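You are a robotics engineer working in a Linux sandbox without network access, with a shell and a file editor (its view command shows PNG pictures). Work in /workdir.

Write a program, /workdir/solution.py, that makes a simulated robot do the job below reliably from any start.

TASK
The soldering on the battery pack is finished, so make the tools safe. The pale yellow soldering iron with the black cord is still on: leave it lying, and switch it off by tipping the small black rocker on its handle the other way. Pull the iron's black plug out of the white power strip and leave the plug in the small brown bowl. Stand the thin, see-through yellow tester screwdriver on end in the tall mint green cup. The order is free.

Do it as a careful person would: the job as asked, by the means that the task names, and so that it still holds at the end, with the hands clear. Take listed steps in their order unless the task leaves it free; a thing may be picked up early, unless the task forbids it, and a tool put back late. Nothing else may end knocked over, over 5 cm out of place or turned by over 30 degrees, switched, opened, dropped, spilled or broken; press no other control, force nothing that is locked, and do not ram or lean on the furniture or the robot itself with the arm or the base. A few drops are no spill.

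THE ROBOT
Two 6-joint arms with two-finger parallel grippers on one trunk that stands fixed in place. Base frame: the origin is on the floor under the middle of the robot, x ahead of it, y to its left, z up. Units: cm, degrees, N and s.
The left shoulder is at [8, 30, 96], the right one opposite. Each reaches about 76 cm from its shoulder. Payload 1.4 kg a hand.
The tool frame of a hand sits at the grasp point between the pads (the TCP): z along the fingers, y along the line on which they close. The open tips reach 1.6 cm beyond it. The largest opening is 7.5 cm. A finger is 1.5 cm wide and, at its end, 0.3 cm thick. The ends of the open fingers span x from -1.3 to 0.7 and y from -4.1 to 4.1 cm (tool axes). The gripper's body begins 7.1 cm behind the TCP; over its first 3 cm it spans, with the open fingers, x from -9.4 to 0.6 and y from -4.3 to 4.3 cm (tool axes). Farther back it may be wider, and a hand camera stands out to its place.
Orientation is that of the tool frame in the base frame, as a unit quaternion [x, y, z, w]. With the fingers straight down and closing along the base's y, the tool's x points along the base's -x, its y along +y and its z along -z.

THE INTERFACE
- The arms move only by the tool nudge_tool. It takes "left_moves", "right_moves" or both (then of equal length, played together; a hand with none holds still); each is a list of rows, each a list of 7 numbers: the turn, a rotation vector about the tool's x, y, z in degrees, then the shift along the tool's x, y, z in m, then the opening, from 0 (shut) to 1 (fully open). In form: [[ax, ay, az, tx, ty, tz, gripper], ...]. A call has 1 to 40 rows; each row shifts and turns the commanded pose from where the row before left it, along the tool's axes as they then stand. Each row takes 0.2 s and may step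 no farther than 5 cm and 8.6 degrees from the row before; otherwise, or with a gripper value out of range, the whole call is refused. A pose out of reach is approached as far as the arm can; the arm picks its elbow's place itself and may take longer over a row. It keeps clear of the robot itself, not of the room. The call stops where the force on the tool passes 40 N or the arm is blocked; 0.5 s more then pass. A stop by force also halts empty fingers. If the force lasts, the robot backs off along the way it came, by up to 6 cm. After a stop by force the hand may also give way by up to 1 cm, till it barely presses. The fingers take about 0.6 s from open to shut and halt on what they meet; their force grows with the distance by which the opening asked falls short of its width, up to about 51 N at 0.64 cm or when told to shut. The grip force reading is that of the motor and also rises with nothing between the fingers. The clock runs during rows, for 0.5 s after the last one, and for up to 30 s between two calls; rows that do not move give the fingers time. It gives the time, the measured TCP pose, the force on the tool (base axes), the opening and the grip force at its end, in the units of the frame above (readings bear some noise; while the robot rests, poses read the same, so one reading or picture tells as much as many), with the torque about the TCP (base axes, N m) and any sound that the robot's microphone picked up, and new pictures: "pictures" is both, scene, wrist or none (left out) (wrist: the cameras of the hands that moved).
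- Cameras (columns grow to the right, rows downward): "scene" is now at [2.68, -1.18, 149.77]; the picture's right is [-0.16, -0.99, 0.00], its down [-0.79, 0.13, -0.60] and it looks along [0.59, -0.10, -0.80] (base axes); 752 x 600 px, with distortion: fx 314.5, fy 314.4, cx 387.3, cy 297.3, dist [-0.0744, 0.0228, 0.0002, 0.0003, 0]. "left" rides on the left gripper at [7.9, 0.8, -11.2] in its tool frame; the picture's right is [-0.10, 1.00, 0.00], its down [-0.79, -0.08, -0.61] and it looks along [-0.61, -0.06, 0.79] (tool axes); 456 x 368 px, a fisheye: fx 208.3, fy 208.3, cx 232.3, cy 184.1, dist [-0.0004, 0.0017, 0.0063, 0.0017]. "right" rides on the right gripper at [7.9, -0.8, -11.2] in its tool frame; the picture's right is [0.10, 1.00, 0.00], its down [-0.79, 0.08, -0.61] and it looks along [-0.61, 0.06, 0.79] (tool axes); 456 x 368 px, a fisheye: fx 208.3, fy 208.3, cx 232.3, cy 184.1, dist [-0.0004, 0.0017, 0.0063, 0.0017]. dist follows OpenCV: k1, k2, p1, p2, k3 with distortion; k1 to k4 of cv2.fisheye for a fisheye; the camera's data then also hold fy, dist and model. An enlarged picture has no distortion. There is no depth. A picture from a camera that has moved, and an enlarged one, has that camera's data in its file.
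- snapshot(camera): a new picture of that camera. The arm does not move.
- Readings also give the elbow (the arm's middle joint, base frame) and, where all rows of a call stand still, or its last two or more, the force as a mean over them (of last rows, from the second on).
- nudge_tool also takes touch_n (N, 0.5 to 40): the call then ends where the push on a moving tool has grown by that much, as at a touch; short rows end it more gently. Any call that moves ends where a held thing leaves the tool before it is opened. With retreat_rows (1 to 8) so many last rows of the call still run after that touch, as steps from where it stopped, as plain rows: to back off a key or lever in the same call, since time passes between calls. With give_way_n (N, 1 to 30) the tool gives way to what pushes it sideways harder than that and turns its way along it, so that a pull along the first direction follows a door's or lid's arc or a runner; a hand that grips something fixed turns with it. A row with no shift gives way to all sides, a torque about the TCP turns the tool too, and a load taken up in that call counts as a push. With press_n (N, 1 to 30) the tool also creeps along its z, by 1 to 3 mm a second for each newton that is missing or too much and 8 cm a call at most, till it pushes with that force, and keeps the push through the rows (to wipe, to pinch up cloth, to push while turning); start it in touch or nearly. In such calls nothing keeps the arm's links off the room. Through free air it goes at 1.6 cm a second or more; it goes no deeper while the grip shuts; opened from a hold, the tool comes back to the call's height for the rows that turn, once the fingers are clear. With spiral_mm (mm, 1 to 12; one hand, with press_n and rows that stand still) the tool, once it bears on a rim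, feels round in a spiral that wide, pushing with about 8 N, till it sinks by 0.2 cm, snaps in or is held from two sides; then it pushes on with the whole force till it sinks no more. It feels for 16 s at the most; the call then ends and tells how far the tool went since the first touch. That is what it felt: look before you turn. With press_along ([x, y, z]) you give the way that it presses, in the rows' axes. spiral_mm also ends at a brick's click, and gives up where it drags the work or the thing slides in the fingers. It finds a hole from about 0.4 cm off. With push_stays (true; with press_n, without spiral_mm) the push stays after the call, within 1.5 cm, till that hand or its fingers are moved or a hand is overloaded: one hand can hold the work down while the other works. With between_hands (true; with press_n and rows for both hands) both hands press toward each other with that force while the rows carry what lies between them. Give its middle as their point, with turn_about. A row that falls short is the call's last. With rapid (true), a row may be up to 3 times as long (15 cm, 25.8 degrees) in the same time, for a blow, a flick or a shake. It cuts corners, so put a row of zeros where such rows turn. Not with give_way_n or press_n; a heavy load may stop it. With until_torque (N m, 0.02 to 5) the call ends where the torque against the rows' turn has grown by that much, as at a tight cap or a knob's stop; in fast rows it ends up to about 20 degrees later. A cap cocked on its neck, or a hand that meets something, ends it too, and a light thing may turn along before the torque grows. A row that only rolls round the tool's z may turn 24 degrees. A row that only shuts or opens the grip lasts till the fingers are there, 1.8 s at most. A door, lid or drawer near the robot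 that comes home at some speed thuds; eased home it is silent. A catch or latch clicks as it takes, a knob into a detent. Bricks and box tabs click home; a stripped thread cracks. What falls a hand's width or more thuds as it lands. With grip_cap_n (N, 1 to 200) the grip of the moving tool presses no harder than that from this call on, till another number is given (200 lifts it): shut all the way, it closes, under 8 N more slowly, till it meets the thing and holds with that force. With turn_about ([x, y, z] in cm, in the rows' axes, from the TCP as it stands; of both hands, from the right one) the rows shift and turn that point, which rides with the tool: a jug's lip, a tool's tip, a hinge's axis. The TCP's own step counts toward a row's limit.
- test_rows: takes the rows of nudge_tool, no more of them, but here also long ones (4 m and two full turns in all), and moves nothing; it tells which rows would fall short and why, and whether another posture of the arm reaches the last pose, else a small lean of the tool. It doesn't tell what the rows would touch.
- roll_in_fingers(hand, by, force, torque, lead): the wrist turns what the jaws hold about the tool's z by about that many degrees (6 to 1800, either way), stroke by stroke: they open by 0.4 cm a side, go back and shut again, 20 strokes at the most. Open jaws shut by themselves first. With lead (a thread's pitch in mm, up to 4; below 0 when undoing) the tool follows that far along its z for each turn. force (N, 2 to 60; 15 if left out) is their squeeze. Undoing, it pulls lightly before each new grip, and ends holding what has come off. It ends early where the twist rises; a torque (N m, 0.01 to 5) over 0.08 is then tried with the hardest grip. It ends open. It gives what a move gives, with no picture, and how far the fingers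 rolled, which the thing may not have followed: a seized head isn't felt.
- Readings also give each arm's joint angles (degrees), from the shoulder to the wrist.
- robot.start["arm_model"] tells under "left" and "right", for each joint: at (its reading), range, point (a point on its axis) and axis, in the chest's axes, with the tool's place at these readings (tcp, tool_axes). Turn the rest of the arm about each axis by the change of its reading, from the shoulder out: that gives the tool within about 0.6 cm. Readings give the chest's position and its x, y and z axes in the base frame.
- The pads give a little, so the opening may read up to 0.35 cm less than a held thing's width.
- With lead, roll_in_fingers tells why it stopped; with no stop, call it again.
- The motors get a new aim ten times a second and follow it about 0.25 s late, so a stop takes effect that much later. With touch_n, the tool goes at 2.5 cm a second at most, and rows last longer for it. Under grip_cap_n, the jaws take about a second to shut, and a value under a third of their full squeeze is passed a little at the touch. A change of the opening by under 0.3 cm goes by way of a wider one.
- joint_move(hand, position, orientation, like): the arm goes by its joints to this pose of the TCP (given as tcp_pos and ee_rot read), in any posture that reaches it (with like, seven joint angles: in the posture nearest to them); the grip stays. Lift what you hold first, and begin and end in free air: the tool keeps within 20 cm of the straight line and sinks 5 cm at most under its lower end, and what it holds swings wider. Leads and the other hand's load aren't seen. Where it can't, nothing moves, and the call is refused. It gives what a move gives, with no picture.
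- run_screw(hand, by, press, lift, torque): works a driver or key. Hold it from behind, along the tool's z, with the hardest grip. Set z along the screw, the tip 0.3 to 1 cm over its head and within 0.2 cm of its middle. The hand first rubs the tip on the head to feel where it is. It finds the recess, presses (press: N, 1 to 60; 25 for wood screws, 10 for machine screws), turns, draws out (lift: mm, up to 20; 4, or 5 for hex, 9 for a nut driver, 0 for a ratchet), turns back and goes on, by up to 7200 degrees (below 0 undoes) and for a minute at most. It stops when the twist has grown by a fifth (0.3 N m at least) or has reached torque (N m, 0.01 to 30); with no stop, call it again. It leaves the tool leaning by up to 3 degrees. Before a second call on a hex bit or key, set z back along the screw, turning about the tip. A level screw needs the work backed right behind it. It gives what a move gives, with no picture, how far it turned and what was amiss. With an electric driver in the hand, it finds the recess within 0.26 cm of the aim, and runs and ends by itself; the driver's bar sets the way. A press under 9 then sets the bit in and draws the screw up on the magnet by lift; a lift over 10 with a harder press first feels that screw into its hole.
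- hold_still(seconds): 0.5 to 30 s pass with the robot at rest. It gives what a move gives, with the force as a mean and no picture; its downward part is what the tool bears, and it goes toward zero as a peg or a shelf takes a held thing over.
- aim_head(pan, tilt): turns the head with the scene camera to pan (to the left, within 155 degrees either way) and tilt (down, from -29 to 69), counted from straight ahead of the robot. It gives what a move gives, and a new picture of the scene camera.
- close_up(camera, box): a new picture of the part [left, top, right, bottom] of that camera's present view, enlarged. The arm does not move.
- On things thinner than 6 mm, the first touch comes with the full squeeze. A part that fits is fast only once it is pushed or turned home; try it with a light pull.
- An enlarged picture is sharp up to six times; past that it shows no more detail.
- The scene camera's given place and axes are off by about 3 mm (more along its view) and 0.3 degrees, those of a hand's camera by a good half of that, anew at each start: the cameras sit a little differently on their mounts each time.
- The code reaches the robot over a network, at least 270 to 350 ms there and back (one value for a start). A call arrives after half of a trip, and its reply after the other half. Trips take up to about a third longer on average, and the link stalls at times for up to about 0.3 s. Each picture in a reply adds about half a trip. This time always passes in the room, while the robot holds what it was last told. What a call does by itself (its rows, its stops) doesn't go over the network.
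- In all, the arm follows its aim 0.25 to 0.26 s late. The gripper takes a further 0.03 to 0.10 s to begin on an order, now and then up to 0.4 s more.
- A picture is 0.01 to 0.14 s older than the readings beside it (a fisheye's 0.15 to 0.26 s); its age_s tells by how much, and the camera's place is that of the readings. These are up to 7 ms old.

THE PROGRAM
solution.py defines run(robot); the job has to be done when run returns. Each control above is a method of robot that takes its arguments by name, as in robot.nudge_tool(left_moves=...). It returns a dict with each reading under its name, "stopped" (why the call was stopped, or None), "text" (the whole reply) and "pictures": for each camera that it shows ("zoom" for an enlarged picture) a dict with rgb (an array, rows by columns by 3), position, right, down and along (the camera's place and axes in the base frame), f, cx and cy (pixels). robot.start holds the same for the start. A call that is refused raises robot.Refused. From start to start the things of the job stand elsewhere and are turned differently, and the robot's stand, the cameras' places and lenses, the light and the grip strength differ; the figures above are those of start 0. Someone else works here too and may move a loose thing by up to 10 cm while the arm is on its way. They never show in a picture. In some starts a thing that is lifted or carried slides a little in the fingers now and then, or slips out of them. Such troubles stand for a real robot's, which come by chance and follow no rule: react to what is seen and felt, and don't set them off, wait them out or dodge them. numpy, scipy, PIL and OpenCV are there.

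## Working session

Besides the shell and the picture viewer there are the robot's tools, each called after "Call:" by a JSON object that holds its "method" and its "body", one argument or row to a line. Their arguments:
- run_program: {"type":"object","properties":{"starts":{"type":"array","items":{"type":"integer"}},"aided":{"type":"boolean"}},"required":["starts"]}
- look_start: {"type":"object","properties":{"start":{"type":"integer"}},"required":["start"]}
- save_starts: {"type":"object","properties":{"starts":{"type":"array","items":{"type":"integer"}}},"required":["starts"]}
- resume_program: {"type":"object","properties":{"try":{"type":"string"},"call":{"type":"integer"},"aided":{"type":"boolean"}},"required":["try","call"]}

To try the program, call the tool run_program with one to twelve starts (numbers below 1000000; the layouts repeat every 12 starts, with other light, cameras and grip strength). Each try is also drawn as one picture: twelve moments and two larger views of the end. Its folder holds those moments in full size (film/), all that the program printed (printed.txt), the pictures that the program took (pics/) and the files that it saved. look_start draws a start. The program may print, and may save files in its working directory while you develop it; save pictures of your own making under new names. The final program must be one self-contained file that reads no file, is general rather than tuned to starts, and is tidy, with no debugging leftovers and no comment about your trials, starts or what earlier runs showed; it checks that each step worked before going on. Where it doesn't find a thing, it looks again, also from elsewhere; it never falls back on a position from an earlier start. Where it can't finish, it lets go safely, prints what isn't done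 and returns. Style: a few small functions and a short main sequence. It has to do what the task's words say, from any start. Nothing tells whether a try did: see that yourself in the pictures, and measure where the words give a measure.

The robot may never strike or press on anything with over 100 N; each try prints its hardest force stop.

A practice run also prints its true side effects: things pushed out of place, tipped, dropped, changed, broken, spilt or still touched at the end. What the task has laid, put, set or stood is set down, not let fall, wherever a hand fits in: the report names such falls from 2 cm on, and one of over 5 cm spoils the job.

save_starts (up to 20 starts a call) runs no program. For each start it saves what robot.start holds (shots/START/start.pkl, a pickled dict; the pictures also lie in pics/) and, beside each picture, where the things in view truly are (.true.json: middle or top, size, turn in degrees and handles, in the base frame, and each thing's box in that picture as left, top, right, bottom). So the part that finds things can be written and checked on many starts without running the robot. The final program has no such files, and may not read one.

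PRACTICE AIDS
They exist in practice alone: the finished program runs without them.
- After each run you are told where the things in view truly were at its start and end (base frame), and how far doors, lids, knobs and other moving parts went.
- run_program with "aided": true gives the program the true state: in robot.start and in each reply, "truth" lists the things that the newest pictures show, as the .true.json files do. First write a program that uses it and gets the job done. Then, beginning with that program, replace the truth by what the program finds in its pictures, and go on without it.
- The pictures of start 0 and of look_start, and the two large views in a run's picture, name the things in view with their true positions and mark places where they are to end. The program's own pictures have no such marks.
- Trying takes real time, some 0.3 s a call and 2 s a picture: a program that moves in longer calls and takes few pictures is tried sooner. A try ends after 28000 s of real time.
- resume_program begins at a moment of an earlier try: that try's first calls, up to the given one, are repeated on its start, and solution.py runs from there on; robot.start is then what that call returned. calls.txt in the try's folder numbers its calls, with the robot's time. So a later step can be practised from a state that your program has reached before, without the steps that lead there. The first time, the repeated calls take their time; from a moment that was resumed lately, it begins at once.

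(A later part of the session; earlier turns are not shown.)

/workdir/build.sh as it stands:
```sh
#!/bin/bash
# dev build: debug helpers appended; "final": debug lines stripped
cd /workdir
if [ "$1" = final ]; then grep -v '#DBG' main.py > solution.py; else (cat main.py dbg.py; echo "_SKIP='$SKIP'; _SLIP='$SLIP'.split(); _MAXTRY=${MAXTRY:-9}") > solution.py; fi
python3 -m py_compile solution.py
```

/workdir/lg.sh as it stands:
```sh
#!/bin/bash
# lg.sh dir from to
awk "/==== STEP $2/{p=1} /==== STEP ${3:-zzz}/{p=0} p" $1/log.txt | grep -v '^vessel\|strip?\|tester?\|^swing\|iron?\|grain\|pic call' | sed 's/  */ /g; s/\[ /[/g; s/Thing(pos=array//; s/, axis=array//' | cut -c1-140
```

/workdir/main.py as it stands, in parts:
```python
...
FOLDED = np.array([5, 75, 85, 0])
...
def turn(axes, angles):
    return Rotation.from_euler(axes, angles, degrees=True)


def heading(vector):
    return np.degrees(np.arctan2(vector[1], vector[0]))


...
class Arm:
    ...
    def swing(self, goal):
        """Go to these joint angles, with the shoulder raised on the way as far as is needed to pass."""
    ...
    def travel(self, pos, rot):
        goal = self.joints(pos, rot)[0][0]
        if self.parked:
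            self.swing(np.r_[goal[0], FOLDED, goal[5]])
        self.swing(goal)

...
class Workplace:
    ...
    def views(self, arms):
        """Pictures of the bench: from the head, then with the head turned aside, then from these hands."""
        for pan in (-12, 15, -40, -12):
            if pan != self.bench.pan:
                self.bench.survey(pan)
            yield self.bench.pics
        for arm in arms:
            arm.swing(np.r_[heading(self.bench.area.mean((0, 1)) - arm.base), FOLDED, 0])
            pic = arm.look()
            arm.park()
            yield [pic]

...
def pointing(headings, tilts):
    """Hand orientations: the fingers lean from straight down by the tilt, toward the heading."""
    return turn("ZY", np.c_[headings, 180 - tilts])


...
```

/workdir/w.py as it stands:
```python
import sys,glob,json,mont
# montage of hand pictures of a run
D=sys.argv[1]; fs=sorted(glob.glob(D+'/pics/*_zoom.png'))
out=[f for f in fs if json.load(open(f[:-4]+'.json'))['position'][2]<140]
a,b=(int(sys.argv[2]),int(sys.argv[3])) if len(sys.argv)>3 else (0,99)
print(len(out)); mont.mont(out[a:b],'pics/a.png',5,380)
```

Call:
{"method": "resume_program", "body": {
  "try": "runs/019_start184",
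  "call": 27,
  "aided": true
}}

```text
start 184: the program ran to its end; ended at 330 s after 137 calls; force stops 0; side effects: none; picture: runs/020_start184/film.png
truly, at the start (base frame, cm): iron switch middle [35.5, -1.4, 77.3], turned to 12.0 degrees (shut -12.0, open 12.0); iron plug middle [69.5, -35.5, 79.6], turned -90.0 degrees; brown scrap bowl middle [67.6, -21.4, 76.4], turned 12.0 degrees; neon mains tester middle [46.3, 14.4, 75.7], turned -81.0 degrees; mint pen cup middle [56.2, -2.5, 79.6], turned 158.0 degrees; yellow balance wire middle [32.8, 24.0, 79.5]; white balance wire middle [32.2, 21.5, 79.7]; red power lead middle [27.5, 21.2, 79.0]; grey power lead middle [40.9, 29.1, 77.9]; bare battery pack middle [34.7, 22.4, 77.3], turned -106.0 degrees; tweezers leg middle [33.7, 33.7, 75.4], turned to -0.0 degrees (shut 0.0, open 5.0); work lamp head middle [56.2, 34.3, 91.9], turned to -0.0 degrees (shut -35.0, open 35.0); steel tweezers middle [33.7, 35.1, 75.4], turned -69.0 degrees; solder wire middle [46.3, 29.2, 78.0]; pink wire offcut middle [42.1, 30.0, 75.1]; solder spool middle [47.5, 29.0, 76.3], turned -90.0 degrees
truly, at the end (base frame, cm): iron switch middle [35.5, -1.4, 77.3], turned to 12.0 degrees (shut -12.0, open 12.0); iron plug middle [69.5, -35.5, 79.6], turned -90.0 degrees; brown scrap bowl middle [67.6, -21.4, 76.4], turned 12.0 degrees; neon mains tester middle [60.4, -1.0, 75.7], turned 138.0 degrees; mint pen cup middle [56.1, -2.8, 79.6], turned 156.0 degrees; grey spare knob middle [41.6, 54.0, 78.5], turned to -0.0 degrees (shut -135.0, open 135.0); black spare knob middle [41.6, 56.6, 78.5], turned to -0.0 degrees (shut -135.0, open 135.0); direct socket middle [46.4, 53.2, 80.5], turned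 -88.0 degrees; test bulb middle [52.1, 60.4, 87.6], turned -88.0 degrees; bulb-limited socket middle [46.2, 59.7, 80.5], turned -88.0 degrees; steel tweezers middle [33.7, 35.1, 75.4], turned -69.0 degrees; tweezers leg middle [33.7, 33.7, 75.4], turned to -0.0 degrees (shut 0.0, open 5.0); mains test box middle [48.4, 57.2, 79.6], turned -88.0 degrees; glue gun cord middle [44.8, 40.2, 75.1]; glue gun plug middle [48.4, 43.7, 75.8], turned -98.0 degrees; work lamp head middle [56.2, 34.3, 91.9], turned to -0.0 degrees (shut -35.0, open 35.0)
truly, parts that move: iron switch turns from -12 (shut) to 12 (open) degrees: 12 at the start, 12 to 12 on the way, 12 at the end; tweezers leg turns from 0 (shut) to 5 (open) degrees: -0 at the start, -0 to -0 on the way, -0 at the end; work lamp head turns from -35 (shut) to 35 (open) degrees: -0 at the start, -0 to -0 on the way, -0 at the end; grey spare knob turns from -135 (shut) to 135 (open) degrees: -0 at the start, -0 to -0 on the way, -0 at the end; black spare knob turns from -135 (shut) to 135 (open) degrees: -0 at the start, -0 to -0 on the way, -0 at the end; test box switch turns from -12 (shut) to 12 (open) degrees: 12 at the start, 12 to 12 on the way, 12 at the end
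stow_tester: the tester is not to be seen
stow_tester: the tester is not to be seen
stow_tester: the tester is not to be seen
stow_tester: the tester is not to be seen
stow_tester: the tester is not to be seen
Not done: switching the iron off
Not done: leaving its plug in the bowl
Not done: standing the tester in the cup
```

```bash
cd /workdir && python3 w.py runs/020_start184 0 5; ./lg.sh runs/020_start184 "stow_tester 0" "stow_tester 1"; grep "tester?" runs/020_start184/log.txt | head -4
```

```text
10
==== STEP stow_tester 0
FOUND cup [56.09 -3.19 75. ]
FOUND tester None
FOUND tester None
FOUND tester None
FOUND tester None
 mv 107.5 r 22 [35.38 -19.79 102.34] F [0.9 -2.3 0.2] w 7.51 
 TRUE iron (37.8, 3.3, 76.0, -118.0, 5) [74.9, 77.1]
look right True [0.3 -0.43 -0.4 -2.04 2.58 2.26] tcp [35.38 -19.79 102.34]
 mv 114.4 r 22 [17.07 -59.71 101.9 ] F [3.3 -3.6 3.8] w 7.51 
FOUND tester None
 mv 119.8 l 21 [30.07 10.26 102.32] F [-0.4 0.9 0.8] w 7.51 
look left True [0.41 0.41 -0.45 1.4 1.42 -0.37] tcp [30.07 10.26 102.32]
 mv 126.5 l 21 [28.75 52.51 101.95] F [2.6 1. 3. ] w 7.51 
FOUND tester None
SETBACK stow_tester the tester is not to be seen
FOUND cup [56.09 -3.18 75. ]
in cup 0.0
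tester? [56.7   1.64 75.65] [ 0.83 -0.56  0.  ] 4.66 1.04
tester? [56.66  1.63 75.65] [ 0.83 -0.55  0.  ] 4.62 1.15
tester? [56.69  1.64 75.65] [ 0.83 -0.56  0.  ] 4.68 1.03
tester? [56.68  1.65 75.65] [ 0.83 -0.56  0.  ] 4.62 1.07
```

View /workdir/pics/a.png

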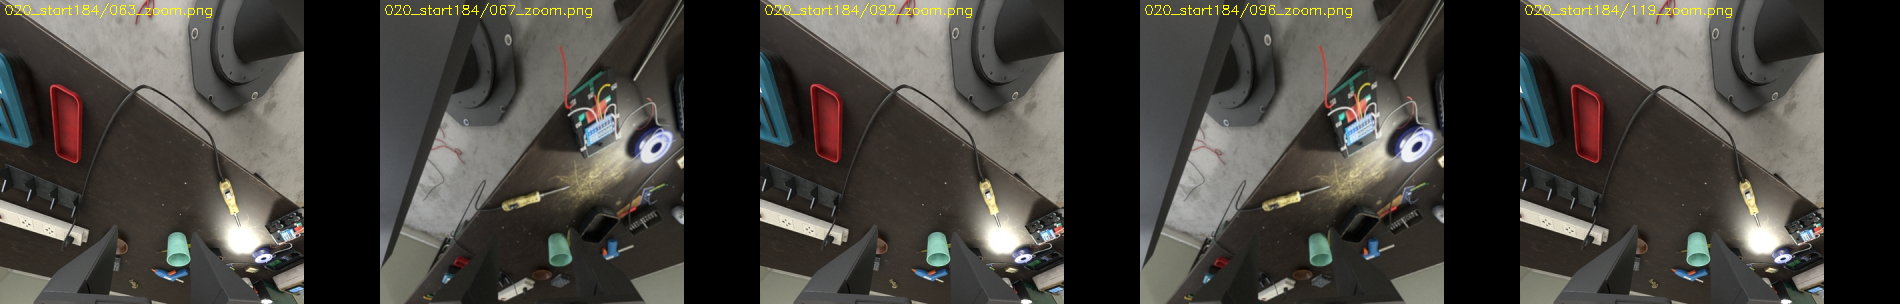

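```bash
cd /workdir && python3 - <<'E'
s=open('main.py').read()
s=s.replace('''            arm.swing(np.r_[heading(self.bench.area.mean((0, 1)) - arm.base), FOLDED, 0])
''','''            bearing = heading(self.bench.area.mean((0, 1)) - arm.base)
            arm.travel(arm.base + turn("z", bearing).apply([45, 0, 4]), pointing(bearing, 17)[0])
''')
open('main.py','w').write(s)
E
SKIP="switch_off unplug" MAXTRY=1 ./build.sh
```

```text
(no output)
```

Call:
{"method": "resume_program", "body": {
  "try": "runs/019_start184",
  "call": 27
}}

```text
start 184: the program ran to its end; ended at 141 s after 37 calls; force stops 0; side effects: none; picture: runs/021_start184/film.png
truly, at the start (base frame, cm): iron switch middle [35.5, -1.4, 77.3], turned to 12.0 degrees (shut -12.0, open 12.0); iron plug middle [69.5, -35.5, 79.6], turned -90.0 degrees; brown scrap bowl middle [67.6, -21.4, 76.4], turned 12.0 degrees; neon mains tester middle [46.3, 14.4, 75.7], turned -81.0 degrees; mint pen cup middle [56.2, -2.5, 79.6], turned 158.0 degrees; yellow balance wire middle [32.8, 24.0, 79.5]; white balance wire middle [32.2, 21.5, 79.7]; red power lead middle [27.5, 21.2, 79.0]; grey power lead middle [40.9, 29.1, 77.9]; bare battery pack middle [34.7, 22.4, 77.3], turned -106.0 degrees; tweezers leg middle [33.7, 33.7, 75.4], turned to -0.0 degrees (shut 0.0, open 5.0); work lamp head middle [56.2, 34.3, 91.9], turned to -0.0 degrees (shut -35.0, open 35.0); steel tweezers middle [33.7, 35.1, 75.4], turned -69.0 degrees; solder wire middle [46.3, 29.2, 78.0]; pink wire offcut middle [42.1, 30.0, 75.1]; solder spool middle [47.5, 29.0, 76.3], turned -90.0 degrees
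truly, at the end (base frame, cm): iron switch middle [35.5, -1.4, 77.3], turned to 12.0 degrees (shut -12.0, open 12.0); iron plug middle [69.5, -35.5, 79.6], turned -90.0 degrees; brown scrap bowl middle [67.6, -21.4, 76.4], turned 12.0 degrees; neon mains tester middle [60.4, -1.0, 75.7], turned 138.0 degrees; mint pen cup middle [56.1, -2.8, 79.6], turned 156.0 degrees; grey spare knob middle [41.6, 54.0, 78.5], turned to -0.0 degrees (shut -135.0, open 135.0); black spare knob middle [41.6, 56.6, 78.5], turned to -0.0 degrees (shut -135.0, open 135.0); direct socket middle [46.4, 53.2, 80.5], turned -88.0 degrees; test bulb middle [52.1, 60.4, 87.6], turned -88.0 degrees; bulb-limited socket middle [46.2, 59.7, 80.5], turned -88.0 degrees; steel tweezers middle [33.7, 35.1, 75.4], turned -69.0 degrees; tweezers leg middle [33.7, 33.7, 75.4], turned to -0.0 degrees (shut 0.0, open 5.0); mains test box middle [48.4, 57.2, 79.6], turned -88.0 degrees; glue gun cord middle [44.8, 40.2, 75.1]; glue gun plug middle [48.4, 43.7, 75.8], turned -98.0 degrees; work lamp head middle [56.2, 34.3, 91.9], turned to -0.0 degrees (shut -35.0, open 35.0)
truly, parts that move: iron switch turns from -12 (shut) to 12 (open) degrees: 12 at the start, 12 to 12 on the way, 12 at the end; tweezers leg turns from 0 (shut) to 5 (open) degrees: -0 at the start, -0 to -0 on the way, -0 at the end; work lamp head turns from -35 (shut) to 35 (open) degrees: -0 at the start, -0 to -0 on the way, -0 at the end; grey spare knob turns from -135 (shut) to 135 (open) degrees: -0 at the start, -0 to -0 on the way, -0 at the end; black spare knob turns from -135 (shut) to 135 (open) degrees: -0 at the start, -0 to -0 on the way, -0 at the end; test box switch turns from -12 (shut) to 12 (open) degrees: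 12 at the start, 12 to 12 on the way, 12 at the end
stow_tester: the tester is not to be seen
Not done: switching the iron off
Not done: leaving its plug in the bowl
Not done: standing the tester in the cup
```

```bash
cd /workdir && python3 w.py runs/021_start184 0 5; ./lg.sh runs/021_start184 "stow_tester 0" "stow_tester 1"; grep "tester?" runs/021_start184/log.txt | tail -4; ./build.sh
```

```text
2
==== STEP stow_tester 0
FOUND cup [56. -3.16 75. ]
FOUND tester None
FOUND tester None
FOUND tester None
FOUND tester None
 mv 108.0 r 22 [35.41 -19.73 102.41] F [0.5 -2.1 0.8] w 7.51 
 mv 110.5 r 8 [48.53 -14.99 100.41] F [0.9 -0.1 1.2] w 7.51 
look right True [0.25 -0.48 -0.45 -2.18 2.76 2.4 ] tcp [48.53 -14.99 100.41]
 mv 114.5 r 8 [35.83 -20.03 101.8 ] F [4.7 1.5 2.5] w 7.51 
 mv 119.7 r 22 [17.01 -59.74 101.84] F [3. -3.3 2.1] w 7.51 
FOUND tester None
 mv 125.1 l 21 [30.13 10.19 102.18] F [2.9 -0.4 1.9] w 7.51 
 mv 127.6 l 8 [40.71 1.43 100.05] F [-8.4 7.7 -4.9] w 7.51 
look left True [0.49 0.57 -0.55 1.48 1.54 -0.51] tcp [40.71 1.43 100.05]
 mv 131.6 l 7 [30.6 10.81 101.36] F [3.2 -2.8 1.9] w 7.51 
 mv 136.7 l 21 [28.74 52.69 101.63] F [0.4 -0.2 -0.4] w 7.51 
FOUND tester None
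SETBACK stow_tester the tester is not to be seen
FOUND cup [55.99 -3.16 75. ]
in cup 0.0
FOUND iron ([35.24, -1.85, 77.45])([-0.47, -0.88, 0. ]))
marks [[0.87, 0.0, 35.26, -2.14, 77.7], [0.56, 1.0, 35.41, -3.02, 77.45]]
FOUND bowl [67.46 -21.8 75. ]
in bowl []
FOUND cup [55.99 -3.16 75. ]
in cup 0.0
tester? [56.66  1.6  75.65] [ 0.84 -0.54  0.  ] 4.69 1.15
tester? [58.19  0.75 75.65] [ 0.81 -0.59  0.  ] 7.29 1.02
```

View /workdir/pics/a.png

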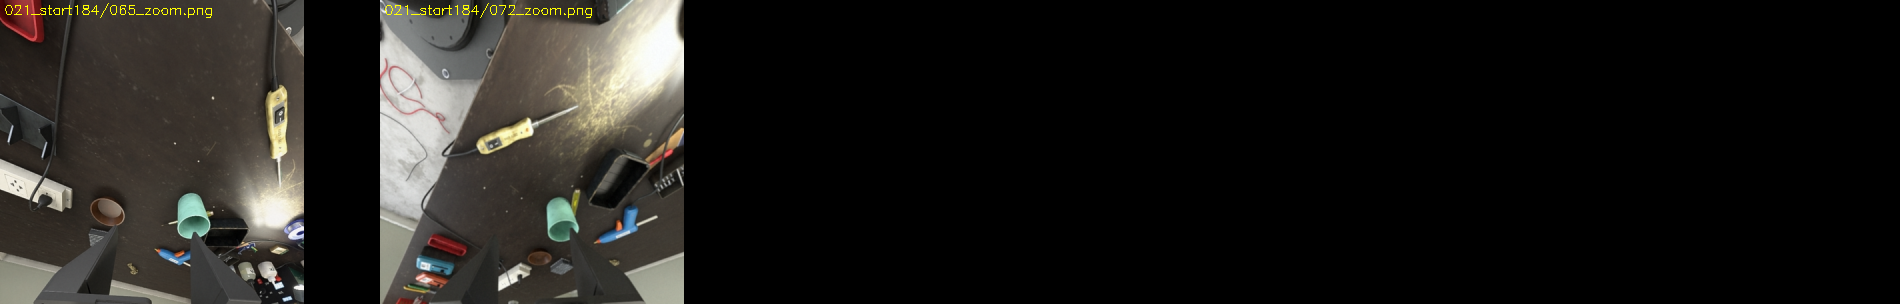

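```bash
cd /workdir && sed -i 's/apply(\[45, 0, 4\]), pointing(bearing, 17)\[0\])/apply([50, 0, 5]), pointing(bearing, 28)[0])/' main.py && ./build.sh
```

```text
(no output)
```

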